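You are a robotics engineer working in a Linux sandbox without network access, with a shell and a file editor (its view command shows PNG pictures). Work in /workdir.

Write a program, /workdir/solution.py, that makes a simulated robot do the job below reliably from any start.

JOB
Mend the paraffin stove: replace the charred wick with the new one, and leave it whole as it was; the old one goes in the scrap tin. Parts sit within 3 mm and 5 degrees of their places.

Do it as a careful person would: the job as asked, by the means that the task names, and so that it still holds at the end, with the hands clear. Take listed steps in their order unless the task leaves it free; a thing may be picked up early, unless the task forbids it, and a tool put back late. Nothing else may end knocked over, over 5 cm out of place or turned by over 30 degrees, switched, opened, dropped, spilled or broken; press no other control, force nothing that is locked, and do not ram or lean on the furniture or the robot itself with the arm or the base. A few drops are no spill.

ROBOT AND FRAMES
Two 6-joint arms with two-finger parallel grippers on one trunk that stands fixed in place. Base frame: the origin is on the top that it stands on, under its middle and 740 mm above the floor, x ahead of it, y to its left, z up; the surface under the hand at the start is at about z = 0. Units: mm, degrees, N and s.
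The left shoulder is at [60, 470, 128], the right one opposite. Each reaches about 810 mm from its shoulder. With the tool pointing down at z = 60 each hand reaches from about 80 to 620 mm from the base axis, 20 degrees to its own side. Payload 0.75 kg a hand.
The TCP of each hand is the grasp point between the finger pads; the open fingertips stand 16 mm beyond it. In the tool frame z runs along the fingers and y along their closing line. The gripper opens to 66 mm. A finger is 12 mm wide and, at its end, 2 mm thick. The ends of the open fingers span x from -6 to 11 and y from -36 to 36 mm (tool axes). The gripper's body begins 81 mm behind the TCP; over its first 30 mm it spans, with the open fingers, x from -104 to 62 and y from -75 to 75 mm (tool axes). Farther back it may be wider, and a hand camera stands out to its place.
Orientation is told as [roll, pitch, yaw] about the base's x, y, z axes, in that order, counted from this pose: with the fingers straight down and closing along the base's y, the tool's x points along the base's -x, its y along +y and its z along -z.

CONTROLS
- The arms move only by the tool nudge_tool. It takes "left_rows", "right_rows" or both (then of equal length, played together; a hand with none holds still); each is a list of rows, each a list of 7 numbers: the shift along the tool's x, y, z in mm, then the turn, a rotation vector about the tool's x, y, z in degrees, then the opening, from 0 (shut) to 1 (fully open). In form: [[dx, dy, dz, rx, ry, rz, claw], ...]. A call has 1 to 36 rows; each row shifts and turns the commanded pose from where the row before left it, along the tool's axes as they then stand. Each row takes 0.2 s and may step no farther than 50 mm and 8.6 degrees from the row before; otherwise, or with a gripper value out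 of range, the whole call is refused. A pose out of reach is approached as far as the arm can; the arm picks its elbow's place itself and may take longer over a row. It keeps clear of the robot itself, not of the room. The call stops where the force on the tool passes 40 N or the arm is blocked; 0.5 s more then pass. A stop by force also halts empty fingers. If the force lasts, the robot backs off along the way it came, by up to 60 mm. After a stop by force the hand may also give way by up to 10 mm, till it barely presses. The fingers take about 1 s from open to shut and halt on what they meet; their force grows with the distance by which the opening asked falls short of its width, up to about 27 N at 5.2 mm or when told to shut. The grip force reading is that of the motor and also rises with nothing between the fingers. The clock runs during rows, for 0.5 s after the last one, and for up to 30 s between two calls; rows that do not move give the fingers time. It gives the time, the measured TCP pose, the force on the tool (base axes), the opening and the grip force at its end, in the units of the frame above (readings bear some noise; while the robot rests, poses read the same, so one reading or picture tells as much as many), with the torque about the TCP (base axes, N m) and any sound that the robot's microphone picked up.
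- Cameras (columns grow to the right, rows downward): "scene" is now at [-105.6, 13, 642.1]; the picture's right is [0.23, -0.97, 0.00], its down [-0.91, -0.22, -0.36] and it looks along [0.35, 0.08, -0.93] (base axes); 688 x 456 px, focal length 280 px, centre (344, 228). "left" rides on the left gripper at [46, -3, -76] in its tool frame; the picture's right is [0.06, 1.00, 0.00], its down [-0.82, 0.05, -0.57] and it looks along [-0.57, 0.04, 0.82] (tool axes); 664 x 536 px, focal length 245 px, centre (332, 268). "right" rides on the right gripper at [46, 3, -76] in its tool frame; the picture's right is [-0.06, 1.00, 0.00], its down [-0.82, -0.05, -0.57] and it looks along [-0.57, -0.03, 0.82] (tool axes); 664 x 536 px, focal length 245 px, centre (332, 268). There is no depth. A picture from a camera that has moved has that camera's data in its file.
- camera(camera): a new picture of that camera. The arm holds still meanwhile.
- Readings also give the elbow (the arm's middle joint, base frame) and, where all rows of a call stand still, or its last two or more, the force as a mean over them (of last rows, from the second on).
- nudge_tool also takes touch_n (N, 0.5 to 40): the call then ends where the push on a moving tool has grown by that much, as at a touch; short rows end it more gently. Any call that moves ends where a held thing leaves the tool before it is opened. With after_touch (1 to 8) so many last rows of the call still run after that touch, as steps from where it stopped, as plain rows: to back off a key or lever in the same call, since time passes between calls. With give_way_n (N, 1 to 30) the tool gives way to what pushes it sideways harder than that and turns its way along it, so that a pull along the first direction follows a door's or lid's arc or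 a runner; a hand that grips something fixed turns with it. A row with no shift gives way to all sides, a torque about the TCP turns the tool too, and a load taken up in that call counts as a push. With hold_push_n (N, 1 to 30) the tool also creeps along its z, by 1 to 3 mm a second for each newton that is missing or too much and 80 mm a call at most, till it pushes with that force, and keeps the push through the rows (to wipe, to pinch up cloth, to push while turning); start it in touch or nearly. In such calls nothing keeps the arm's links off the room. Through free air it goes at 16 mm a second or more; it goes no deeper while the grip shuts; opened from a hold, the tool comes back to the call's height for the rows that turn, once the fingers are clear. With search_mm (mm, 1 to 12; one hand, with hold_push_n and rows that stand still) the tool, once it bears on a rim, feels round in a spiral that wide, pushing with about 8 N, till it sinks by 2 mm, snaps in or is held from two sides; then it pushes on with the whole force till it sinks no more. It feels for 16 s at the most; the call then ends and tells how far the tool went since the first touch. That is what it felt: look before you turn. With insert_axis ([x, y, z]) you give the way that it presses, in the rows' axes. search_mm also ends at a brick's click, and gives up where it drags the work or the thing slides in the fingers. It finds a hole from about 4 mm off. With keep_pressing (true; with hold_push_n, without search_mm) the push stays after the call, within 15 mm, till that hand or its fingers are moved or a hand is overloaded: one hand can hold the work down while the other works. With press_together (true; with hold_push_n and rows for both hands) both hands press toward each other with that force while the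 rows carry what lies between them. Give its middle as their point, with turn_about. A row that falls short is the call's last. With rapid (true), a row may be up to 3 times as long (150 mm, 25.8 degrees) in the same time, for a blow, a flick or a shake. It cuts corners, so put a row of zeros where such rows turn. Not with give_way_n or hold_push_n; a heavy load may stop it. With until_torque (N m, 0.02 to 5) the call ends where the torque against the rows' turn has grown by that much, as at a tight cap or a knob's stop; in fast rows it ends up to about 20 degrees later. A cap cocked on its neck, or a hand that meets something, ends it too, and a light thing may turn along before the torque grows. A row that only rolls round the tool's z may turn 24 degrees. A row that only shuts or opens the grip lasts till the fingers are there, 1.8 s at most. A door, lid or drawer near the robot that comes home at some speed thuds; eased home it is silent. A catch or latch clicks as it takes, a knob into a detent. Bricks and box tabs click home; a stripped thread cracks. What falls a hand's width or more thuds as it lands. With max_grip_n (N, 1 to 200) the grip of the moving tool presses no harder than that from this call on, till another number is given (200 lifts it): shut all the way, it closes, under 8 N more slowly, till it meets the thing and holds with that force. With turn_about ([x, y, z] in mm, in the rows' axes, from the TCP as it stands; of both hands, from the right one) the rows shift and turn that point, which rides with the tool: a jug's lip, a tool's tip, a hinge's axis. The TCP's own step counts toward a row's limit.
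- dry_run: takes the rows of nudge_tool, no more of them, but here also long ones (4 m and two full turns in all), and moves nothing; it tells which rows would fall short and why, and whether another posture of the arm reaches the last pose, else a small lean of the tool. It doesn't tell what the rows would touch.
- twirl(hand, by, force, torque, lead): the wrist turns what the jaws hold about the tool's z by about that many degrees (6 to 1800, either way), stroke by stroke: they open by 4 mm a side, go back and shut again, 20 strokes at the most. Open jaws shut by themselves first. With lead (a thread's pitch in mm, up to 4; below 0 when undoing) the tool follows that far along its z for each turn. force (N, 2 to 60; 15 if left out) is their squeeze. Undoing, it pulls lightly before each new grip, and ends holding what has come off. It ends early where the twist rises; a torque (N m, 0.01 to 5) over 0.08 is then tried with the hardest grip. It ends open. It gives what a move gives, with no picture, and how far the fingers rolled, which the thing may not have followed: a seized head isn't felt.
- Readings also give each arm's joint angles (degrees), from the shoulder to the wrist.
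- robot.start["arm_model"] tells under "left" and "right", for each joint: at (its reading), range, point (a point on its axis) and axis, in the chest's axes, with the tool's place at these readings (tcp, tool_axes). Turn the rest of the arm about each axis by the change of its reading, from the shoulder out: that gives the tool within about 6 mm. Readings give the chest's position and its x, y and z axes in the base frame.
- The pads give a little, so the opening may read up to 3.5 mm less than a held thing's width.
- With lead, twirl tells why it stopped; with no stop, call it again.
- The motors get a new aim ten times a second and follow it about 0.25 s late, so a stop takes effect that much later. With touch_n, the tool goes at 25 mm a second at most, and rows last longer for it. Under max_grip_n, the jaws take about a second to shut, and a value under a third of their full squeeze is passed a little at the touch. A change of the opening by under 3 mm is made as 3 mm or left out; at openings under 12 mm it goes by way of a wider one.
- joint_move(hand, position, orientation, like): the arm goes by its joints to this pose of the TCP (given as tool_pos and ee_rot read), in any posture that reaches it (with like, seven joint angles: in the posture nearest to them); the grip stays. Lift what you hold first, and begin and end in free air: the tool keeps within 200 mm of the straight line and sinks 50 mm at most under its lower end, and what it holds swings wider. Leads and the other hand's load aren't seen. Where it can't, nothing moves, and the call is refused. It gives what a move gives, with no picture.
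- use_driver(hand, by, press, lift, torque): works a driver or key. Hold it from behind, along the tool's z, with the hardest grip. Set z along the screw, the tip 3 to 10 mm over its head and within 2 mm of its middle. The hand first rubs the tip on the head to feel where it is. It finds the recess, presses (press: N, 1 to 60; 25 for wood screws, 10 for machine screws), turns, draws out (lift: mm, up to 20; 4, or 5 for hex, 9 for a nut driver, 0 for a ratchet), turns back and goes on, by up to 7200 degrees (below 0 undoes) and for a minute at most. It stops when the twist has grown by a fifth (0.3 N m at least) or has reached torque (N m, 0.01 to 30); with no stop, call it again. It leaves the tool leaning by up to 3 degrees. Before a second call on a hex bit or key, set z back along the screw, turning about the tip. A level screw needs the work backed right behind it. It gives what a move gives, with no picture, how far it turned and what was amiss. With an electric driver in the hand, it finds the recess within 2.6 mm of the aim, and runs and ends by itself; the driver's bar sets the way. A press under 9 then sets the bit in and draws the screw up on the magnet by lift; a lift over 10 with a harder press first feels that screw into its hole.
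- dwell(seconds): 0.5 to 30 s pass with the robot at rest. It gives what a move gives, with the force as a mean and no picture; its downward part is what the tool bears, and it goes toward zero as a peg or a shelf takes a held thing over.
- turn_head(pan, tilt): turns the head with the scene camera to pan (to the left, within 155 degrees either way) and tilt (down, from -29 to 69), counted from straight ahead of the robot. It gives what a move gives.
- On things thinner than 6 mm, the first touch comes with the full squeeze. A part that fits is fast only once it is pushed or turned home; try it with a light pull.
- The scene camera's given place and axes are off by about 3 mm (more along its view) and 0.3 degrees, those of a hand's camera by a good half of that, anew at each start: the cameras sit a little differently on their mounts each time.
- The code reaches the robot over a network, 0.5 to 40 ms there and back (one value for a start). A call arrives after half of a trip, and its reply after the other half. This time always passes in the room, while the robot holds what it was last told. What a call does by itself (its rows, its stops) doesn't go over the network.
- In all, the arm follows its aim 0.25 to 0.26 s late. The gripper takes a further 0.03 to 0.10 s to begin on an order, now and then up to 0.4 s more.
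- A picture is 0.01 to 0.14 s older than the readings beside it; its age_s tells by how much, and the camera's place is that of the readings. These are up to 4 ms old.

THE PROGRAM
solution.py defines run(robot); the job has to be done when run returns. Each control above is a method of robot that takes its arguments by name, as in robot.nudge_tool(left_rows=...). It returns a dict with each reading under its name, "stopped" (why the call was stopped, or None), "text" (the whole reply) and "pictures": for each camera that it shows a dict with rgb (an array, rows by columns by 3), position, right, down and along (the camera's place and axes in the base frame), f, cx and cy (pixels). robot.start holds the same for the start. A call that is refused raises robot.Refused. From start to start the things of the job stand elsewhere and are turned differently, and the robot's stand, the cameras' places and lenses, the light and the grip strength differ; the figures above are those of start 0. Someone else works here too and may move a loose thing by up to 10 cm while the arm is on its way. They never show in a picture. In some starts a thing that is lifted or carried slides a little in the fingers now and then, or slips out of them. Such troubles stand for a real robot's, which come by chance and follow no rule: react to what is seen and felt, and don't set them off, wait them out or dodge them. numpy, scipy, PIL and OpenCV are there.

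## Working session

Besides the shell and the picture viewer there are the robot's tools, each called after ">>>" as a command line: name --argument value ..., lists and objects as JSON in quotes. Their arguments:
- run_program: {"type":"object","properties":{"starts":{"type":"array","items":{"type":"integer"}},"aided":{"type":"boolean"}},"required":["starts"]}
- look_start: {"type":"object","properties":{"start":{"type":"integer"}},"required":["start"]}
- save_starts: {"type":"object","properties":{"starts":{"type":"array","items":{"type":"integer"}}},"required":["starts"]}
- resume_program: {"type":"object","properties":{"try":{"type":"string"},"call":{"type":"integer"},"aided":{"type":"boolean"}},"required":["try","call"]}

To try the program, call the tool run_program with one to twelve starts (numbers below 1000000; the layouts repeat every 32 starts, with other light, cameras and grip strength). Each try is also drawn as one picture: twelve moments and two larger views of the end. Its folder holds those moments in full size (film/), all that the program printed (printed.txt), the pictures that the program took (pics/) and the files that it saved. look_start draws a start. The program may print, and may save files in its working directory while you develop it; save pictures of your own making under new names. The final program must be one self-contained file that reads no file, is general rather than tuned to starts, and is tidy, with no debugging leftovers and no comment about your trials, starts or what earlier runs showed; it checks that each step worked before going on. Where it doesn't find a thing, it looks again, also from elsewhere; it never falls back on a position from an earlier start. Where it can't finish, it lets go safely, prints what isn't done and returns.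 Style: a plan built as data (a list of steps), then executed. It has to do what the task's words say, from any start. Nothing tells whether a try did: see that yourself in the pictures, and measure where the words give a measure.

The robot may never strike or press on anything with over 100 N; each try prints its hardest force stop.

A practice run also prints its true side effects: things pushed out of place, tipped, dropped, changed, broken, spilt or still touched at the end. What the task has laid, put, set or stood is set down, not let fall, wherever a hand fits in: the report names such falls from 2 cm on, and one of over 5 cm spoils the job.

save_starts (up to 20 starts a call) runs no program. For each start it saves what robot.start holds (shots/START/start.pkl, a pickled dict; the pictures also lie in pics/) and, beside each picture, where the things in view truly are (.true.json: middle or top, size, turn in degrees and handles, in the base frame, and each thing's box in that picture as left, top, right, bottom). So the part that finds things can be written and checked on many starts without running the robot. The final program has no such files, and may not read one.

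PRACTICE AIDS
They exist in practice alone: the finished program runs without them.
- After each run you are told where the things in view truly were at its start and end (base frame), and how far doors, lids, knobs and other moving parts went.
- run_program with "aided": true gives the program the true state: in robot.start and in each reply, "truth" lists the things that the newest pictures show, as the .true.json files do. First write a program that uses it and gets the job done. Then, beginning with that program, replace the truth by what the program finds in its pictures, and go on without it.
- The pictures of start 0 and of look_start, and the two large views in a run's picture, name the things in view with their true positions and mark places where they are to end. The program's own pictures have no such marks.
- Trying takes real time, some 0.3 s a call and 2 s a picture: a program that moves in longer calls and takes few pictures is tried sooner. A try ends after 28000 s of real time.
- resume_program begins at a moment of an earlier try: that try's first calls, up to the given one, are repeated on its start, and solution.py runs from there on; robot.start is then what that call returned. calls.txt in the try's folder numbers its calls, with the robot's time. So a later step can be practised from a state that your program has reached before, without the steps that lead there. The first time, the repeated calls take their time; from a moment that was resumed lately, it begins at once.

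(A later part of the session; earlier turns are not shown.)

>>> run_program --starts '[1]'

```text
start 1: the program ran to its end; ended at 1345 s after 1083 calls; force stops 0; side effects: none; picture: runs/011_start1/film.png
truly, at the start (base frame, mm): new wick middle [156.0, 242.0, 26.0], turned 136.0 degrees; flame spreader middle [170.0, 50.0, 204.0], turned -90.0 degrees; stove drum middle [170.0, 50.0, 158.0], turned -90.0 degrees; pan support middle [170.0, 50.0, 249.0], turned -90.0 degrees; stove scrap top [29.0, -195.0, 4.0], turned -68.0 degrees; leaflet middle [463.0, 246.0, 133.0], turned -91.0 degrees
truly, at the end (base frame, mm): flame spreader middle [169.0, 52.0, 204.0], turned -90.0 degrees; stove drum middle [169.0, 51.0, 158.0], turned -91.0 degrees; pan support middle [169.0, 53.0, 249.0], turned -89.0 degrees; charred wick middle [28.0, -194.0, 30.0], turned -98.0 degrees; stove scrap top [29.0, -191.0, 4.0], turned -68.0 degrees; leaflet middle [463.0, 246.0, 133.0], turned -91.0 degrees
       m330 (1062, 'right') SUP sc 0.83 seen 0.58 sur 0.3 rot 0.8 d [0.09 0.13 0.31]
        m331 (1062, 'right') TAN+WIC+COL+INN+OUT+SPR+DRU sc 0.71 seen 0.36 sur 1.3 rot 0.2 d [ 0.72 -1.01 -0.36]
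   1061-1062 r sight_load  pad [209.    7.  290.2] lag [-2.7  0.8 -3. ] F [ -2. -11.  -9.] gap 54.5 load [168.7  47.7 261.5] tilt [-0.9 -0.1] yaw 1
   1062-1068 r settle  pad [210.3   6.3 277.6] lag [0. 0. 0.] F [1. 4. 2.] gap 54.5 load [170.1  48.  250.2] tilt [-0. -1.] yaw -0
        m332 (1069, 'right') SUP sc 0.84 seen 0.58 sur 0.0 rot 0.0 d [-0.   -0.01  0.03]
        m333 (1069, 'right') TAN+WIC+COL+INN+OUT+SPR+DRU sc 0.67 seen 0.30 sur 0.3 rot 0.0 d [ 0.28 -0.17  0.1 ]
   1068-1069 r sight_load  pad [210.4   6.2 277.8] lag [0. 0. 0.] F [1. 4. 2.] gap 54.5 load [170.2  47.9 250.3] tilt [-0. -1.] yaw -0
   1062-1069 r line_up True pad [210.4   6.2 277.8] lag [0. 0. 0.] F [1. 4. 2.] gap 54.5 load [170.2  47.9 250.3] tilt [-0. -1.] yaw -0
   1069-1073 r creep True pad [209.4   6.8 267.3] lag [-0.7 -0.   0.5] F [ 3. 16.  2.] gap 54.5 load [169.   47.7 239. ] tilt [0.1 0.4] yaw -0
   1073-1075 r slide False pad [210.    7.8 260.6] lag [-0.2  0.8  6.6] F [ 4. 14.  7.] gap 54.5 load [169.9  49.5 232.9] tilt [-0.1 -0.7] yaw -0
        m334 (1076, 'right') SUP sc 0.82 seen 0.58 sur 0.0 rot 0.1 d [-0.01 -0.04 -0.04]
        m335 (1076, 'right') TAN+WIC+COL+INN+OUT+SPR+DRU sc 0.74 seen 0.37 sur 0.9 rot 0.1 d [0.27 0.76 0.52]
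   1075-1076 r sight_load  pad [209.8   7.7 260.1] lag [-0.2  0.8  6.6] F [ 4. 14.  7.] gap 54.5 load [169.7  49.3 232.3] tilt [ 0.1 -0.5] yaw -0
   1069-1076 r push_home True pad [209.8   7.7 260.1] lag [-0.2  0.8  6.6] F [ 4. 14.  7.] gap 54.5 load [169.7  49.3 232.3] tilt [ 0.1 -0.5] yaw -0
   1076-1077 r relax  pad [209.8   8.2 260.1] lag [ 0.   0.4 -0. ] F [-1. -2. -6.] gap 54.5 load [169.5  49.6 232.3] tilt [-0.  -0.6] yaw -0
   1077-1078 r set_gap  pad [210.3   8.5 261. ] lag [0.5 0.7 0.9] F [ 0. -2. -5.] gap 65.5
   1078-1081 r slide True pad [209.    8.4 288.2] lag [-0.8  0.3  7.8] F [ -2. -11.  -8.] gap 65.5
        m336 (1082, 'right') TAN+WIC+COL+INN+OUT+SPR+DRU sc 0.74 seen 0.48 sur 0.7 rot 0.1 d [-0.41 -0.63 -0.16]
        m337 (1082, 'right') SUP sc 0.81 seen 0.72 sur 0.6 rot 0.2 d [1.13 0.39 0.97]
   1081-1082 r inspect  pad [209.1   8.4 288.6] lag [-0.8  0.3  7.8] F [ -2. -11.  -8.] gap 65.5
pan support: at the stove
   1082-1083 r travel  pad [ 250.5 -421.3  342.8] lag [-0.7 -1.6  3.3] F [-3. -0. -7.] gap 65.5
cpu 262.198184608
```

View /workdir/runs/011_start1/film.png

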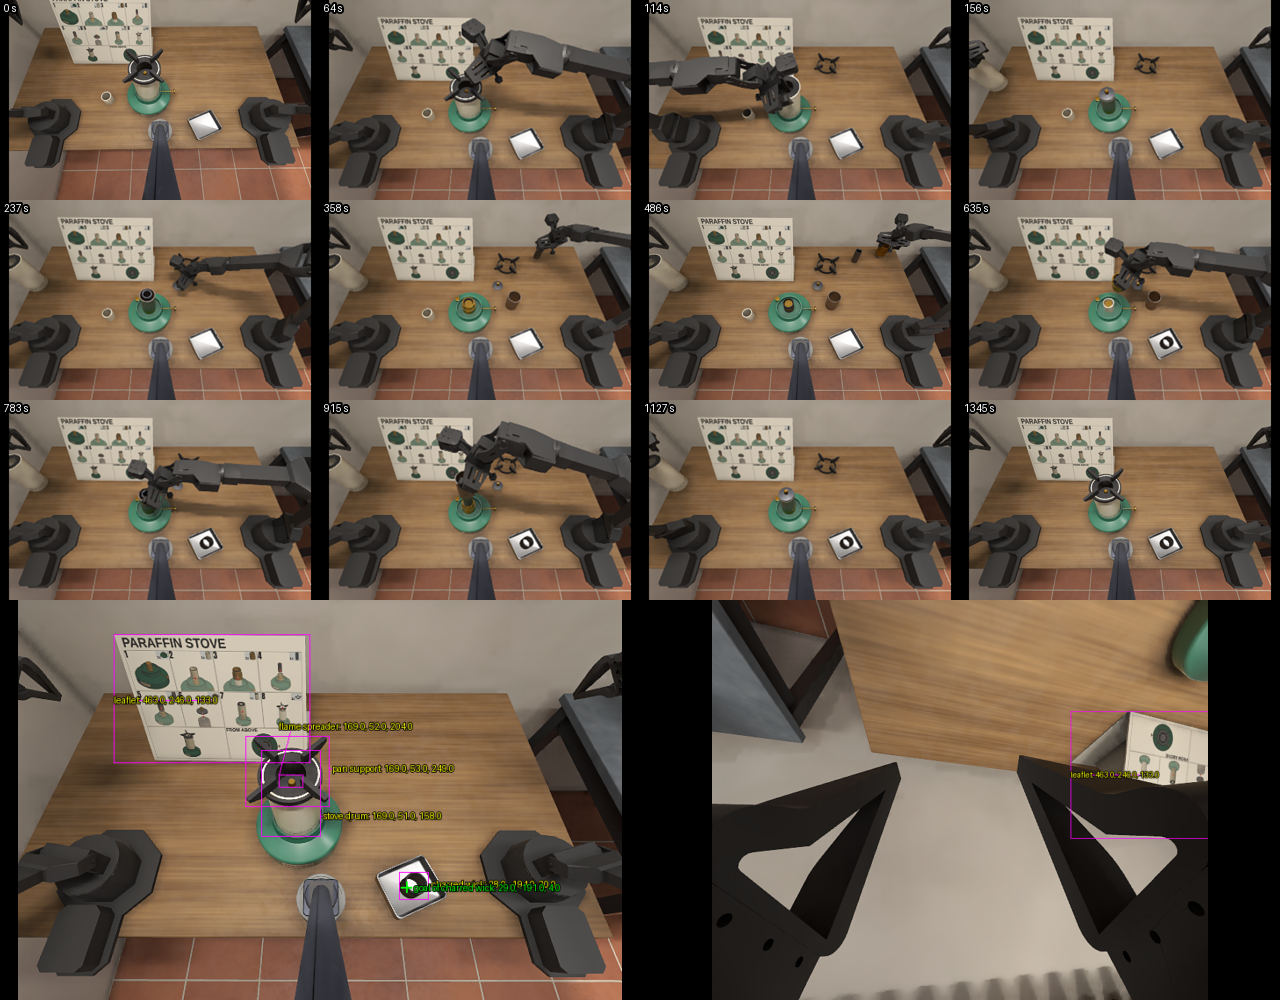

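```bash
cd /workdir; grep -v '^        m' runs/011_start1/printed.txt | cut -c1-190 | head -210
```

```text
   2-3 r travel  pad [ 247.4 -420.8  341.8] lag [-3.7 -1.1  2.3] F [ 4. -0.  6.] gap 66.1
   3-4 l travel  pad [114.4 258.  331.9] lag [-0.7  0.1  2.1] F [1. 1. 4.] gap 66.1
   5-6 l travel  pad [137.4 172.5 295.2] lag [ 0.1 -0.7 -4.2] F [-1.  6. -7.] gap 66.1
   10-11 l travel  pad [252.4 421.  340.7] lag [1.4 1.3 1.3] F [-3.  0. -6.] gap 66.1
   11-12 r travel  pad [ 124.8 -165.8  329.3] lag [-0.1 -1.2 -0.5] F [-1. -4. -4.] gap 66.1
   13-14 r travel  pad [142.4 -76.2 298.2] lag [-0.6  2.7 -1.2] F [ -2. -10.  -6.] gap 66.1
== 18 pan support->table right cost 2.9 lean 30 az -28 -1 from [170.  48. 232.] goal [ 470. -160.    0.] yaw -15
   18-19 r travel  pad [210.2   7.7 300.4] lag [-0.3  0.6 -0.6] F [ -2. -11.  -8.] gap 66.1
   20-22 r settle  pad [210.3   6.6 281. ] lag [0. 0. 0.] F [ 2. 15.  6.] gap 66.1
   23-26 r creep True pad [210.8   5.7 258.4] lag [-0.1 -2.6 -1.9] F [-1.  2.  3.] gap 66.1
   30-31 r set_gap  pad [210.8   9.3 261.6] lag [0.1 2.2 0.8] F [-0.  2.  2.] gap 54.5
   31-36 r slide True pad [209.9   8.4 287.3] lag [-0.7  1.4 -4. ] F [ -2. -13. -10.] gap 54.5 load [169.   46.5 257.4] tilt [0.3 0.7] yaw -0
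   36-37 r sight_load  pad [209.9   8.1 287.3] lag [-0.7  1.4 -4. ] F [ -2. -13. -10.] gap 54.5 load [168.3  47.5 258. ] tilt [-0.   0.6] yaw 0
   37-38 r travel  pad [ 499.5 -212.7   57.3] lag [-0.2 -3.4 -1.5] F [-9. -4. -0.] gap 54.5 load [ 469.3 -163.8   28.4] tilt [0.5 0.5] yaw -15
   38-39 r sight_load  pad [ 499.4 -213.6   57.1] lag [-0.2 -3.4 -1.5] F [-9. -4. -0.] gap 54.5 load [ 469.5 -164.5   28.2] tilt [0.3 0.5] yaw -15
   40-42 r settle  pad [ 500.7 -209.8   43.7] lag [0. 0. 0.] F [-1. -0. -6.] gap 54.5 load [ 471.6 -160.    15.1] tilt [-1.5 -1. ] yaw -15
   42-48 r creep False pad [ 501.4 -207.7   30.5] lag [2.8 3.3 7.3] F [ 2.  2. 12.] gap 54.5 load [ 471.9 -158.2    1.8] tilt [-0.6 -0.5] yaw -15
   48-49 r relax  pad [ 501.6 -207.2   29.2] lag [0.1 0.5 0.5] F [ 4.  2. -2.] gap 54.5 load [ 472.3 -157.5    0.6] tilt [-0.7 -0.6] yaw -15
   49-50 r set_gap  pad [ 501.7 -207.1   29.2] lag [0.2 0.6 0.5] F [ 1. -0. -1.] gap 65.5
   50-54 r slide True pad [ 502.3 -206.8   57.7] lag [0.8 0.8 2.5] F [ 1.  1. -7.] gap 65.5
pan support: at the table
   55-56 r travel  pad [ 247.  -421.4  345.3] lag [-4.3 -1.9  5.9] F [ 1.  2. -5.] gap 65.5
== 56 drum->table left cost 3.4 lean 35 az 5 3 from [170.  48.  72.] goal [350. 660.   0.] yaw 105
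   56-57 l travel  pad [137.9  30.9 278.9] lag [ 1.  -0.9 -0.1] F [-1.  8. -5.] gap 43.0
   58-61 l settle  pad [137.7  32.5 260.5] lag [0. 0. 0.] F [-0.  6. -3.] gap 43.0
   62-65 l creep True pad [137.4  30.8 234.8] lag [0.2 0.7 1.1] F [ 1. -0.  4.] gap 43.0
   68-69 l set_gap  pad [136.7  31.3 235.7] lag [-0.3  0.1  0.8] F [ 0. -0. -0.] gap 23.8
   69-90 l slide True pad [135.7  31.  398.1] lag [-1.2 -0.3 -0.7] F [ -3.  11. -14.] gap 23.8 load [168.4  47.3 234.3] tilt [0.2 0.1] yaw -0
   90-91 l sight_load  pad [136.1  31.7 398. ] lag [-1.2 -0.3 -0.7] F [ -3.  11. -14.] gap 23.8 load [169.3  46.4 234.6] tilt [0.4 0.1] yaw -1
   91-93 l travel  pad [377.5 632.1 194. ] lag [3.6 0.9 0.8] F [-7. -3. -5.] gap 23.8 load [354.3 660.   30.5] tilt [-0.2  0.3] yaw 105
   93-94 l sight_load  pad [377.7 632.4 193.9] lag [3.6 0.9 0.8] F [-7. -3. -5.] gap 23.8 load [354.7 660.9  30.5] tilt [-0.2  0.1] yaw 105
   95-96 l settle  pad [368.4 628.9 178.4] lag [0. 0. 0.] F [ 8.  4. -0.] gap 23.8 load [351.3 660.4  14.8] tilt [-2.4 -1. ] yaw 105
   96-102 l creep False pad [375.9 632.3 164.6] lag [2.7 2.3 8.3] F [-7. -5.  1.] gap 23.8 load [352.7 661.7   1.4] tilt [-0.2 -0.2] yaw 105
   102-103 l relax  pad [376.2 632.4 163.2] lag [0.3 0.1 0. ] F [ 1.  0. -0.] gap 23.8 load [353.  661.8   0. ] tilt [-0.2 -0.2] yaw 105
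   103-104 l set_gap  pad [376.  632.8 163.2] lag [ 0.1  0.5 -0. ] F [ 1.  1. -3.] gap 42.7
   104-108 l slide True pad [378.  633.7 194.3] lag [1.9 1.3 4.5] F [ 2.  1. -7.] gap 42.7
drum: at the table
   109-110 l travel  pad [251.8 420.1 343.6] lag [0.7 0.4 4.1] F [-2.  1. -7.] gap 42.7
== 110 flame spreader->table right cost 2.5 lean 25 az -3 6 from [170.  48. 187.] goal [ 330. -100.    0.] yaw -15
   110-111 r travel  pad [169.4  49.3 253. ] lag [-0.7  1.5 -2. ] F [ -3. -13.  -7.] gap 31.5
   112-114 r settle  pad [169.8  48.1 236.1] lag [0. 0. 0.] F [ 2. 15.  4.] gap 31.5
   115-118 r creep False pad [171.7  49.8 216. ] lag [ 0.5 -0.8  4.6] F [ -2. -12.  -5.] gap 31.5
flame spreader: the fingers are held up on their way down
   118-119 l relax  pad [251.1 419.8 346. ] lag [-0.8  0.1  2.4] F [-1. -2. -6.] gap 42.7
   120-121 l set_gap  pad [251.2 420.  346. ] lag [-0.7  0.3  2.4] F [-0. -1. -3.] gap 42.7
   121-122 r relax  pad [171.9  50.3 216.3] lag [0.1 0.3 0.2] F [ 2. 11.  4.] gap 31.5
   123-124 r set_gap  pad [171.8  50.1 215.9] lag [ 0.   0.1 -0.2] F [ 3. 14.  4.] gap 31.5
   124-128 r slide True pad [171.4  50.3 240. ] lag [-0.4  0.3 -0.1] F [-1. -9. -6.] gap 31.5
   128-129 r travel  pad [ 248.9 -420.8  347.9] lag [-2.4 -1.2  8.4] F [ 0.  2. -6.] gap 31.5
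== 130 flame spreader->table right cost 2.5 lean 25 az -3 6 from [170.  48. 187.] goal [ 330. -100.    0.] yaw -15
   130-131 r travel  pad [171.7  48.3 258.7] lag [1.8 0.5 3.7] F [ -3. -13.  -7.] gap 31.5
   132-134 r settle  pad [169.2  48.  235.6] lag [0. 0. 0.] F [ 4. 16.  4.] gap 31.5
   135-139 r creep True pad [169.5  46.8 208.2] lag [-2.2 -3.2 -1.3] F [ -3. -12.  -3.] gap 31.5
   141-142 r set_gap  pad [170.4  47.7 210.9] lag [-0.  0. -0.] F [0. 4. 0.] gap 12.6
   142-145 r slide True pad [171.6  47.4 234.3] lag [ 1.2 -0.3 -0.6] F [ -2. -12.  -7.] gap 12.6 load [171.3  47.5 210.4] tilt [-0.2 -0. ] yaw -0
   145-146 r sight_load  pad [171.7  47.2 234.3] lag [ 1.2 -0.3 -0.6] F [ -2. -12.  -7.] gap 12.6 load [171.8  47.4 210.2] tilt [-0.1 -0. ] yaw -0
   146-147 r travel  pad [ 328.9 -101.5   54.9] lag [-1.  -1.4  0.8] F [0. 1. 4.] gap 12.6 load [ 328.8 -101.4   30.8] tilt [0.4 0. ] yaw -15
   147-148 r sight_load  pad [ 329.3 -102.2   55. ] lag [-1.  -1.4  0.8] F [0. 1. 4.] gap 12.6 load [ 329.3 -102.    30.9] tilt [ 0.3 -0. ] yaw -15
   149-154 r settle  pad [ 329.  -102.    39.4] lag [0. 0. 0.] F [-4. -6.  0.] gap 12.6 load [ 329.6 -101.4   15.4] tilt [-1.  -1.3] yaw -15
   154-160 r creep False pad [331.6 -96.6  24.7] lag [2.5 4.8 5.9] F [-6. -8.  5.] gap 12.6 load [331.8 -96.4   0.6] tilt [-0.1 -0.3] yaw -15
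   160-161 r relax  pad [331.1 -96.8  24.2] lag [-0.5 -0.1  0.1] F [-1. -1. -1.] gap 12.6 load [331.1 -96.6   0.1] tilt [ 0.1 -0.2] yaw -15
   161-162 r set_gap  pad [330.9 -96.1  24.4] lag [-0.7  0.5  0.3] F [ 1.  1. -0.] gap 31.7
   162-166 r slide True pad [331.8 -95.2  52.4] lag [0.2 1.4 1.8] F [ 0.  1. -7.] gap 31.7
flame spreader: at the table
== 167 outer flame tube->table right cost 2.4 lean 30 az -3 -18 from [170.  48. 102.] goal [ 220. -160.    0.] yaw -30
   167-168 r travel  pad [169.1  47.8 223.2] lag [-0.9  0.1  0.2] F [ -2. -11.  -3.] gap 65.5
   169-170 r settle  pad [170.1  48.  201.4] lag [0. 0. 0.] F [ 2. 14.  2.] gap 65.5
   171-175 r creep False pad [170.3  50.1 173.4] lag [0.8 1.1 4.9] F [ -2. -10.  -3.] gap 65.5
outer flame tube: the fingers are held up on their way down
   175-176 l relax  pad [250.9 421.  348.3] lag [-0.3  1.   2.2] F [-0. -1. -7.] gap 42.7
   177-178 l set_gap  pad [250.9 421.3 348.3] lag [-0.3  1.2  2.2] F [-1.  1. -2.] gap 65.7
   178-179 r relax  pad [170.6  50.  173.5] lag [ 0.1 -0.1  0. ] F [ 1.  6. -1.] gap 65.5
   180-181 r set_gap  pad [170.6  50.  173.5] lag [ 0.1 -0.1  0. ] F [ 1.  6. -1.] gap 65.5
   181-186 r slide True pad [170.3  51.  215.8] lag [-0.1  0.9  3.5] F [ 0.  2. -7.] gap 65.5
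   186-187 r travel  pad [ 253.4 -421.9  342.6] lag [ 2.3 -2.4  3.1] F [-2.  1. -8.] gap 65.5
== 188 outer flame tube->table right cost 2.4 lean 30 az -3 -18 from [170.  48. 102.] goal [ 220. -160.    0.] yaw -30
   188-189 r travel  pad [170.6  48.  218.2] lag [ 0.7  0.3 -4.8] F [ -1. -10.  -4.] gap 65.5
   190-192 r settle  pad [170.   47.7 201.5] lag [0. 0. 0.] F [ 2.  7. -3.] gap 65.5
   193-198 r creep True pad [169.7  47.4 169.7] lag [-1.  -1.   1.1] F [0. 0. 4.] gap 65.5
   201-202 r set_gap  pad [169.2  46.9 167.5] lag [-0.2 -1.  -0.4] F [ 3. 14.  2.] gap 56.9
   202-216 r slide True pad [168.6  48.4 274.8] lag [-0.8  0.5  0.4] F [ -4. -12.  -8.] gap 56.9 load [169.2  49.3 209.3] tilt [ 0.1 -0. ] yaw 0
   216-217 r sight_load  pad [168.9  48.2 274.6] lag [-0.8  0.5  0.4] F [ -4. -12.  -8.] gap 56.9 load [169.   48.8 209.6] tilt [ 0.  -0.2] yaw 0
   217-218 r travel  pad [ 219.  -162.5   95.5] lag [-0.7 -2.3  0.5] F [-1.  0.  4.] gap 56.9 load [ 219.2 -162.3   30.5] tilt [0.  0.1] yaw -30
   218-219 r sight_load  pad [ 219.3 -162.8   95.4] lag [-0.7 -2.3  0.5] F [-1.  0.  4.] gap 56.9 load [ 219.7 -162.6   30.4] tilt [-0.1  0. ] yaw -30
   220-223 r settle  pad [ 218.  -163.5   79.9] lag [0. 0. 0.] F [ 3.  9. -1.] gap 56.9 load [ 219.2 -160.5   14.9] tilt [-0.8 -2.5] yaw -30
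   223-229 r creep False pad [ 220.4 -157.5   65.2] lag [1.1 4.2 5.8] F [-2. -8.  8.] gap 56.9 load [ 220.9 -157.2    0.2] tilt [-0.2 -0.1] yaw -29
   229-230 r relax  pad [ 220.2 -157.1   65.3] lag [-0.2  0.4  0.2] F [ 0.  1. -3.] gap 56.9 load [ 220.9 -156.7    0.2] tilt [-0.3 -0.2] yaw -30
   230-231 r set_gap  pad [ 220.2 -157.    65.4] lag [-0.2  0.5  0.3] F [-1.  0.  0.] gap 66.1
   231-237 r slide True pad [ 219.2 -155.7  109.9] lag [-1.1  1.8  2.4] F [ 2.  2. -8.] gap 66.1
outer flame tube: at the table
== 238 inner flame tube->table right cost 2.3 lean 30 az -3 -2 from [170.  48. 116.] goal [ 510. -330.    0.] yaw -60
   238-239 r travel  pad [166.7  49.3 226.8] lag [-3.2  1.5 -4.3] F [ -2. -12.  -5.] gap 54.0
   240-242 r settle  pad [170.   47.7 212.1] lag [0. 0. 0.] F [ 3. 14.  2.] gap 54.0
   243-247 r creep True pad [169.4  48.4 176.6] lag [ 0.  -0.1 -0.9] F [-1. -6. -0.] gap 54.0
   251-252 r set_gap  pad [170.6  47.1 178.8] lag [-0.1 -0.1 -0.1] F [-1. -4.  1.] gap 33.8
   252-256 r slide True pad [171.1  49.2 205.6] lag [0.4 2.  0.2] F [ 1.  2. -6.] gap 33.8 load [170.8  50.2 142.8] tilt [-0.3 -0.2] yaw -0
   256-257 r sight_load  pad [171.2  49.2 205.6] lag [0.4 2.  0.2] F [ 1.  2. -6.] gap 33.8 load [171.3  50.3 143. ] tilt [ 0.1 -0.5] yaw -0
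   257-258 r travel  pad [ 510.4 -329.8   95.2] lag [0.9 0.2 2.6] F [-8. -2.  1.] gap 33.8 load [ 510.9 -329.    32.6] tilt [ 0.1 -0.6] yaw -60
   258-259 r sight_load  pad [ 510.7 -329.9   95.2] lag [0.9 0.2 2.6] F [-8. -2.  1.] gap 33.8 load [ 511.3 -329.2   32.5] tilt [-0.  -0.6] yaw -60
   260-261 r settle  pad [ 508.6 -331.6   79. ] lag [0. 0. 0.] F [0. 0. 4.] gap 33.8 load [ 511.  -330.9   16.4] tilt [-1.6 -0.6] yaw -60
   261-267 r creep False pad [ 510.9 -328.6   64. ] lag [4.1 2.8 5.6] F [-10.  -3.   5.] gap 33.8 load [ 511.8 -328.2    1.4] tilt [-0.3 -0.3] yaw -60
   267-268 r relax  pad [ 511.7 -328.3   63. ] lag [0.8 0.3 0.4] F [0. 1. 1.] gap 33.8 load [ 512.9 -328.     0.4] tilt [-0.5 -0.2] yaw -60
   268-269 r set_gap  pad [ 512.2 -329.    63.1] lag [ 1.3 -0.4  0.4] F [ 2. -0.  1.] gap 53.8
   269-274 r slide True pad [ 513.2 -327.1  101.4] lag [2.4 1.4 0.1] F [ 1.  1. -7.] gap 53.8
inner flame tube: at the table
== 275 collar->table right cost 3.5 lean 30 az -3 -14 from [170.  48.  72.] goal [ 540. -480.    0.] yaw -90
   275-276 r travel  pad [170.8  48.6 162. ] lag [ 0.7  0.8 -1.5] F [ -2. -11.  -3.] gap 65.9
   277-284 r settle  pad [169.   46.5 142.8] lag [0. 0. 0.] F [-1. -6. -3.] gap 65.9
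   285-288 r creep False pad [169.9  50.  118.7] lag [0.2 1.4 5.2] F [ -2. -10.  -2.] gap 65.9
collar: the fingers are held up on their way down
   288-289 l relax  pad [250.6 421.8 349.2] lag [-0.3  0.5  0.8] F [-2. -0. -8.] gap 65.7
   290-291 l set_gap  pad [250.6 421.8 349.3] lag [-0.3  0.5  0.9] F [-1.  0. -7.] gap 65.7
   291-292 r relax  pad [169.7  49.2 118.4] lag [-0.1 -0.8 -0.3] F [-1. -3. -4.] gap 65.9
   293-294 r set_gap  pad [169.7  49.2 118.3] lag [-0.1 -0.8 -0.4] F [ 1. -3. -4.] gap 65.9
   294-298 r slide True pad [169.3  50.8 149.5] lag [-0.5  0.7  2.4] F [ 1.  2. -6.] gap 65.9
   298-299 r travel  pad [ 249.7 -421.1  342.5] lag [-1.5 -1.4  3. ] F [-2.  0. -6.] gap 65.9
== 300 collar->table right cost 3.5 lean 30 az -3 -14 from [170.  48.  72.] goal [ 540. -480.    0.] yaw -90
   300-301 r travel  pad [169.5  47.6 163. ] lag [-0.4 -0.2 -0.5] F [ -1. -10.  -1.] gap 65.9
   302-304 r settle  pad [170.6  48.3 144.2] lag [0. 0. 0.] F [ 4. 13. -0.] gap 65.9
   305-307 r creep False pad [170.4  50.3 129.1] lag [-0.4  1.9  4.8] F [ -2. -11.  -2.] gap 65.9
collar: the fingers are held up on their way down
   307-308 l relax  pad [249.8 422.9 350.5] lag [-0.8  1.   1.1] F [ 0. -1. -2.] gap 65.7
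   309-310 l set_gap  pad [248.9 423.3 350.9] lag [-1.7  1.5  1.5] F [ 1. -2. -1.] gap 65.7
   310-311 r relax  pad [171.   50.9 129.4] lag [0.4 0.3 0.3] F [ 2.  2. -2.] gap 65.9
   312-313 r set_gap  pad [171.   50.9 129.4] lag [0.4 0.3 0.3] F [ 0.  1. -2.] gap 65.9
   313-315 r slide True pad [170.4  52.1 147.4] lag [-0.1  1.5  2.3] F [ 2.  2. -6.] gap 65.9
   315-316 r travel  pad [ 253.3 -421.6  340.7] lag [ 2.2 -2.   1.2] F [-2.  1. -8.] gap 65.9
== 317 collar->table right cost 3.5 lean 30 az -3 -14 from [170.  48.  72.] goal [ 540. -480.    0.] yaw -90
   317-318 r travel  pad [167.8  48.5 162.9] lag [-2.1  0.8 -0.6] F [ -2. -10.  -2.] gap 65.9
   319-321 r settle  pad [169.9  47.6 144.7] lag [0. 0. 0.] F [ 2. 13.  0.] gap 65.9
   322-326 r creep True pad [170.1  47.4 111.5] lag [-0.8  0.5  0.9] F [0. 1. 4.] gap 65.9
   331-332 r set_gap  pad [169.3  48.  114.8] lag [-0.3  0.3  0.3] F [-1.  1. -1.] gap 49.9
   332-341 r slide True pad [171.2  48.7 181.4] lag [ 1.6  1.  -0.3] F [ 0.  3. -7.] gap 49.9 load [171.8  48.5 138.6] tilt [ 0.  -0.1] yaw -1
   341-342 r sight_load  pad [171.6  48.6 181.3] lag [ 1.6  1.  -0.3] F [ 0.  3. -7.] gap 49.9 load [171.7  48.6 138.6] tilt [-0.1  0.1] yaw -1
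   342-344 r travel  pad [ 542.8 -479.2   74.8] lag [2.9 0.5 2.1] F [-10.  -1.  -2.] gap 49.9 load [ 542.8 -478.6   32.1] tilt [ 0.  -0.9] yaw -90
   344-345 r sight_load  pad [ 543.6 -479.4   74.6] lag [2.9 0.5 2.1] F [-10.  -1.  -2.] gap 49.9 load [ 543.9 -478.9   31.9] tilt [-0.1 -0.8] yaw -90
   346-348 r settle  pad [ 540.  -479.8   59. ] lag [0. 0. 0.] F [ 5. -1. -1.] gap 49.9 load [ 541.3 -480.    16.3] tilt [-1.6  0.1] yaw -90
   348-354 r creep False pad [ 543.5 -479.4   44. ] lag [4.3 1.5 5.7] F [-2.  0.  8.] gap 49.9 load [ 543.9 -479.5    1.3] tilt [-0.4 -0. ] yaw -91
   354-355 r relax  pad [ 544.1 -479.5   43. ] lag [ 0.6 -0.   0.3] F [-0.  0.  1.] gap 49.9 load [ 544.7 -479.6    0.3] tilt [-0.5  0.1] yaw -90
   355-356 r set_gap  pad [ 544.6 -479.8   43.3] lag [ 1.  -0.3  0.6] F [-0. -0.  1.] gap 65.9
   356-361 r slide True pad [ 544.3 -480.2   77.2] lag [ 0.8 -0.7 -0. ] F [ 2.  0. -7.] gap 65.9
collar: at the table
== 362 charred wick->scrap tin right cost 1.9 lean 30 az -3 -30 from [170.  48.  72.] goal [  27.4 -197.3    4. ] yaw -8
   362-363 r travel  pad [167.6  48.3 157.9] lag [-2.4  0.6 -1. ] F [ -2. -11.  -2.] gap 62.8
   364-367 r settle  pad [170.9  47.4 140.5] lag [0. 0. 0.] F [ 4. 12. -1.] gap 62.8
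   368-373 r creep True pad [169.   45.6 105.3] lag [-1.2 -1.6 -1.8] F [1. 3. 4.] gap 62.8
   375-376 r set_gap  pad [170.4  47.4 110. ] lag [ 0.8 -0.3  0.3] F [0. 1. 1.] gap 43.4
   376-384 r slide True pad [170.   47.3 167.5] lag [ 0.4 -0.3 -0.6] F [ 0.  2. -6.] gap 43.4 load [169.5  47.7 129.6] tilt [0.1 0.1] yaw -0
   384-385 r sight_load  pad [170.3  47.3 167.3] lag [ 0.4 -0.3 -0.6] F [ 0.  2. -6.] gap 43.4 load [170.5  47.5 129.7] tilt [-0.2  0.1] yaw -0
   385-386 r travel  pad [  27.9 -199.5  102.2] lag [ 0.7 -2.   0.6] F [-0.  2.  3.] gap 43.2 load [  28.1 -199.    64.6] tilt [-0.1 -0.3] yaw -7
   386-387 r sight_load  pad [  28.6 -199.1  101. ] lag [ 0.7 -2.   0.6] F [-0.  2.  3.] gap 43.2 load [  29.2 -198.    58.6] tilt [-0.7 -1.3] yaw -7
   387-389 r settle  pad [  28.9 -200.1   62.7] lag [0. 0. 0.] F [ 4. -6. -2.] gap 43.2 load [  28.  -197.6   20.5] tilt [ 1.2 -3. ] yaw -9
   389-396 r creep False pad [  27.  -194.5   45. ] lag [-1.7  4.6  6.2] F [  3. -13.  14.] gap 43.4 load [  27.4 -194.8    2.7] tilt [-0.4  0.6] yaw -9
   396-397 r relax  pad [  27.5 -193.8   46.7] lag [0.4 0.6 0.3] F [-1.  6. -1.] gap 43.2 load [  27.9 -194.     4.3] tilt [-0.5  0.4] yaw -9
   397-398 r set_gap  pad [  27.  -195.    45.8] lag [-0.  -0.4 -0.5] F [-3.  4. -2.] gap 63.2
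   398-402 r slide True pad [  27.  -193.3   76.2] lag [-0.   1.1  2.4] F [ 0.  2. -6.] gap 63.2
charred wick: at the scrap tin
   403-404 r travel  pad [ 252.8 -421.   341.1] lag [ 1.7 -1.3  1.7] F [-2.  0. -7.] gap 63.2
== 404 new wick->stove left cost 2.0 lean 30 az -38 0 from [157. 241.   0.] goal [170.   47.8  72. ] yaw 30
   404-405 l travel  pad [157.4 243.   86.6] lag [ 0.4  1.4 -0.4] F [1. 1. 4.] gap 62.6
   406-409 l settle  pad [159.2 241.9  66.7] lag [0. 0. 0.] F [ 4. -2.  2.] gap 62.6
   410-413 l creep True pad [158.4 241.2  37.4] lag [ 1.  -1.3  2.1] F [-5.  5.  0.] gap 62.6
   416-417 l set_gap  pad [157.8 241.5  38.7] lag [-0.8  0.3 -0. ] F [ 6. -6. -0.] gap 44.8
   417-418 l sight_load  pad [157.8 241.5  38.7] lag [-0.8  0.3 -0. ] F [ 6. -6. -0.] gap 44.8 load [157.8 241.2   0.5] tilt [-0.  0.] yaw 0
   418-419 l travel  pad [168.7  46.8 172.9] lag [-1.1 -1.3 -1.3] F [-2.  9. -3.] gap 44.5 load [168.6  46.6 134.7] tilt [ 0.4 -0.1] yaw 30
   419-420 l sight_load  pad [168.   47.2 173.3] lag [-1.1 -1.3 -1.3] F [-2.  9. -3.] gap 44.5 load [167.7  46.8 134.2] tilt [0.6 0.3] yaw 30
   420-424 l settle  pad [169.6  48.9 158.8] lag [0. 0. 0.] F [  3. -11.  -0.] gap 44.5 load [169.8  48.  119.8] tilt [-0.2  0.9] yaw 30
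   424-425 l sight_load  pad [169.6  47.7 158.9] lag [0. 0. 0.] F [  3. -11.  -0.] gap 44.5 load [170.   46.9 119.8] tilt [-0.4  0.8] yaw 30
   427-428 l sight_load  pad [169.6  48.5 161.4] lag [0. 0. 0.] F [-2.  6. -1.] gap 44.5 load [170.1  47.5 122.4] tilt [-0.5  1. ] yaw 30
   420-428 l line_up True pad [169.6  48.5 161.4] lag [0. 0. 0.] F [-2.  6. -1.] gap 44.5 load [170.1  47.5 122.4] tilt [-0.5  1. ] yaw 30
   428-433 l creep True pad [169.7  48.4 149.2] lag [-0.4  0.3  0. ] F [ 1. -2.  4.] gap 44.5 load [169.9  48.4 110.2] tilt [-0.1 -0.5] yaw 30
   433-439 l slide False pad [170.1  47.9 111.3] lag [ 0.  -0.   6.4] F [-2.  5. 16.] gap 44.5 load [170.4  47.7  72.2] tilt [-0.2 -0.1] yaw 30
   439-440 l sight_load  pad [169.8  47.6 111.5] lag [ 0.  -0.   6.4] F [-2.  5. 16.] gap 44.5 load [170.   47.5  72.4] tilt [-0.1 -0.4] yaw 30
   428-440 l push_home True pad [169.8  47.6 111.5] lag [ 0.  -0.   6.4] F [-2.  5. 16.] gap 44.5 load [170.   47.5  72.4] tilt [-0.1 -0.4] yaw 30
   440-441 l relax  pad [169.7  47.5 111.4] lag [-0.1 -0.1 -0.1] F [-1. -3.  3.] gap 44.5 load [169.8  47.4  72.3] tilt [-0.  -0.3] yaw 30
   441-442 l set_gap  pad [169.8  47.2 111.5] lag [-0.  -0.4  0. ] F [-0. -3.  1.] gap 63.4
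   442-446 l slide True pad [169.9  45.3 142. ] lag [ 0.1 -2.3  1. ] F [ 0. -1. -7.] gap 63.4
   446-447 l inspect  pad [170.4  45.6 141.7] lag [ 0.1 -2.3  1. ] F [ 0. -1. -7.] gap 63.4
new wick: at the stove
   447-448 l travel  pad [251.  422.4 341.9] lag [-0.2  2.8  2.5] F [-2. -1. -7.] gap 63.4
== 448 collar->stove right cost 0.9 lean 30 az -15 -3 from [ 544. -479.   -0.] goal [170.   47.8  72. ] yaw -0
   448-449 r travel  pad [ 542.3 -479.8   87.8] lag [-1.5 -0.4 -3.7] F [-9.  0.  1.] gap 66.1
   450-453 r settle  pad [ 544.8 -479.9   72.1] lag [0. 0. 0.] F [11.  1. -3.] gap 66.1
   454-458 r creep True pad [ 543.9 -479.3   41.2] lag [0.8 0.9 1.7] F [0. 0. 2.] gap 66.1
   459-460 r set_gap  pad [ 541.4 -479.6   38.7] lag [-2.3 -0.3 -2.6] F [-1.  0.  4.] gap 49.9
   460-461 r sight_load  pad [ 541.4 -479.6   38.7] lag [-2.3 -0.3 -2.6] F [-1.  0.  4.] gap 49.9 load [ 544.  -480.4   -0.2] tilt [-0. -0.] yaw -91
   461-463 r travel  pad [169.4  49.  179.9] lag [ 0.2  3.8 -3.1] F [ -2. -12.  -4.] gap 49.9 load [170.1  51.5 140.9] tilt [0.  0.1] yaw 0
   463-464 r sight_load  pad [169.2  49.7 181.2] lag [ 0.2  3.8 -3.1] F [ -2. -12.  -4.] gap 49.9 load [169.9  51.3 139.8] tilt [0.1 1.5] yaw 0
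   464-470 r settle  pad [168.8  44.1 169.3] lag [0. 0. 0.] F [-2. -8. -3.] gap 49.9 load [169.9  47.1 128. ] tilt [-0.5 -0.6] yaw -0
   470-471 r sight_load  pad [168.5  43.9 169.4] lag [0. 0. 0.] F [-2. -8. -3.] gap 49.9 load [169.5  47.2 128.1] tilt [-0.4 -0.7] yaw -0
   477-478 r sight_load  pad [167.5  43.6 167.9] lag [-1.3 -0.7 -2.6] F [ 3. 13.  1.] gap 49.9 load [168.4  46.8 126.6] tilt [-0.1 -0.7] yaw -0
   481-482 r sight_load  pad [169.5  44.  168.9] lag [0. 0. 0.] F [1. 3. 4.] gap 49.9 load [170.4  47.4 127.6] tilt [-0.2 -0.9] yaw -0
   464-482 r line_up True pad [169.5  44.  168.9] lag [0. 0. 0.] F [1. 3. 4.] gap 49.9 load [170.4  47.4 127.6] tilt [-0.2 -0.9] yaw -0
   482-485 r creep True pad [168.4  43.2 160.7] lag [-1.3 -1.4  0.6] F [-0.  4.  4.] gap 49.9 load [169.2  46.  119.3] tilt [-0. -0.] yaw -0
   485-493 r slide False pad [169.9  46.6 113. ] lag [0.1 1.8 9. ] F [ 0.  2. 13.] gap 49.9 load [170.9  50.   71.7] tilt [-0.3 -1. ] yaw -1
   493-494 r sight_load  pad [169.4  46.1 113.2] lag [0.1 1.8 9. ] F [ 0.  2. 13.] gap 49.9 load [170.1  48.6  72.1] tilt [-0. -0.] yaw -1
   482-494 r push_home True pad [169.4  46.1 113.2] lag [0.1 1.8 9. ] F [ 0.  2. 13.] gap 49.9 load [170.1  48.6  72.1] tilt [-0. -0.] yaw -1
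   494-495 r relax  pad [169.4  46.3 113.3] lag [-0.   0.1  0.1] F [ 1.  0. -1.] gap 49.9 load [170.2  48.8  72.2] tilt [-0.1 -0.1] yaw -1
   495-496 r set_gap  pad [168.7  46.2 113.4] lag [-0.7  0.   0.2] F [ 0.  1. -2.] gap 65.9
   496-501 r slide True pad [166.6  48.3 149.2] lag [-2.8  2.2  0.8] F [ 0.  2. -6.] gap 65.9
   501-502 r inspect  pad [167.1  48.6 148.9] lag [-2.8  2.2  0.8] F [ 0.  2. -6.] gap 65.9
collar: at the stove
== 502 inner flame tube->stove right cost 0.2 lean 30 az -2 -3 from [ 512. -328.    0.] goal [170.   47.8 116. ] yaw -0
   502-503 r travel  pad [ 513.  -328.5  115.3] lag [ 1.3 -0.4  0.2] F [ 1. -0.  4.] gap 53.8
   504-508 r settle  pad [ 510.8 -327.    96.3] lag [0. 0. 0.] F [-9. -2. -0.] gap 53.8
   509-513 r creep True pad [ 511.4 -327.5   61.4] lag [-0.3 -0.2  0.7] F [-8. -3.  1.] gap 53.8
   514-515 r set_gap  pad [ 511.6 -325.8   62.2] lag [0.1 1.6 0.2] F [-8. -3.  2.] gap 33.8
   515-516 r sight_load  pad [ 511.6 -325.8   62.2] lag [0.1 1.6 0.2] F [-8. -3.  2.] gap 33.8 load [ 511.4 -325.9    0.2] tilt [0.1 0.1] yaw -60
   516-517 r travel  pad [171.   53.2 207.7] lag [ 1.   5.4 -2.8] F [-1. -7. -2.] gap 33.8 load [171.   52.5 145.7] tilt [-0.   0.5] yaw -1
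   517-518 r sight_load  pad [170.8  52.3 209.1] lag [ 1.   5.4 -2.8] F [-1. -7. -2.] gap 33.8 load [171.2  52.3 147.1] tilt [-0.3 -0.1] yaw -1
```

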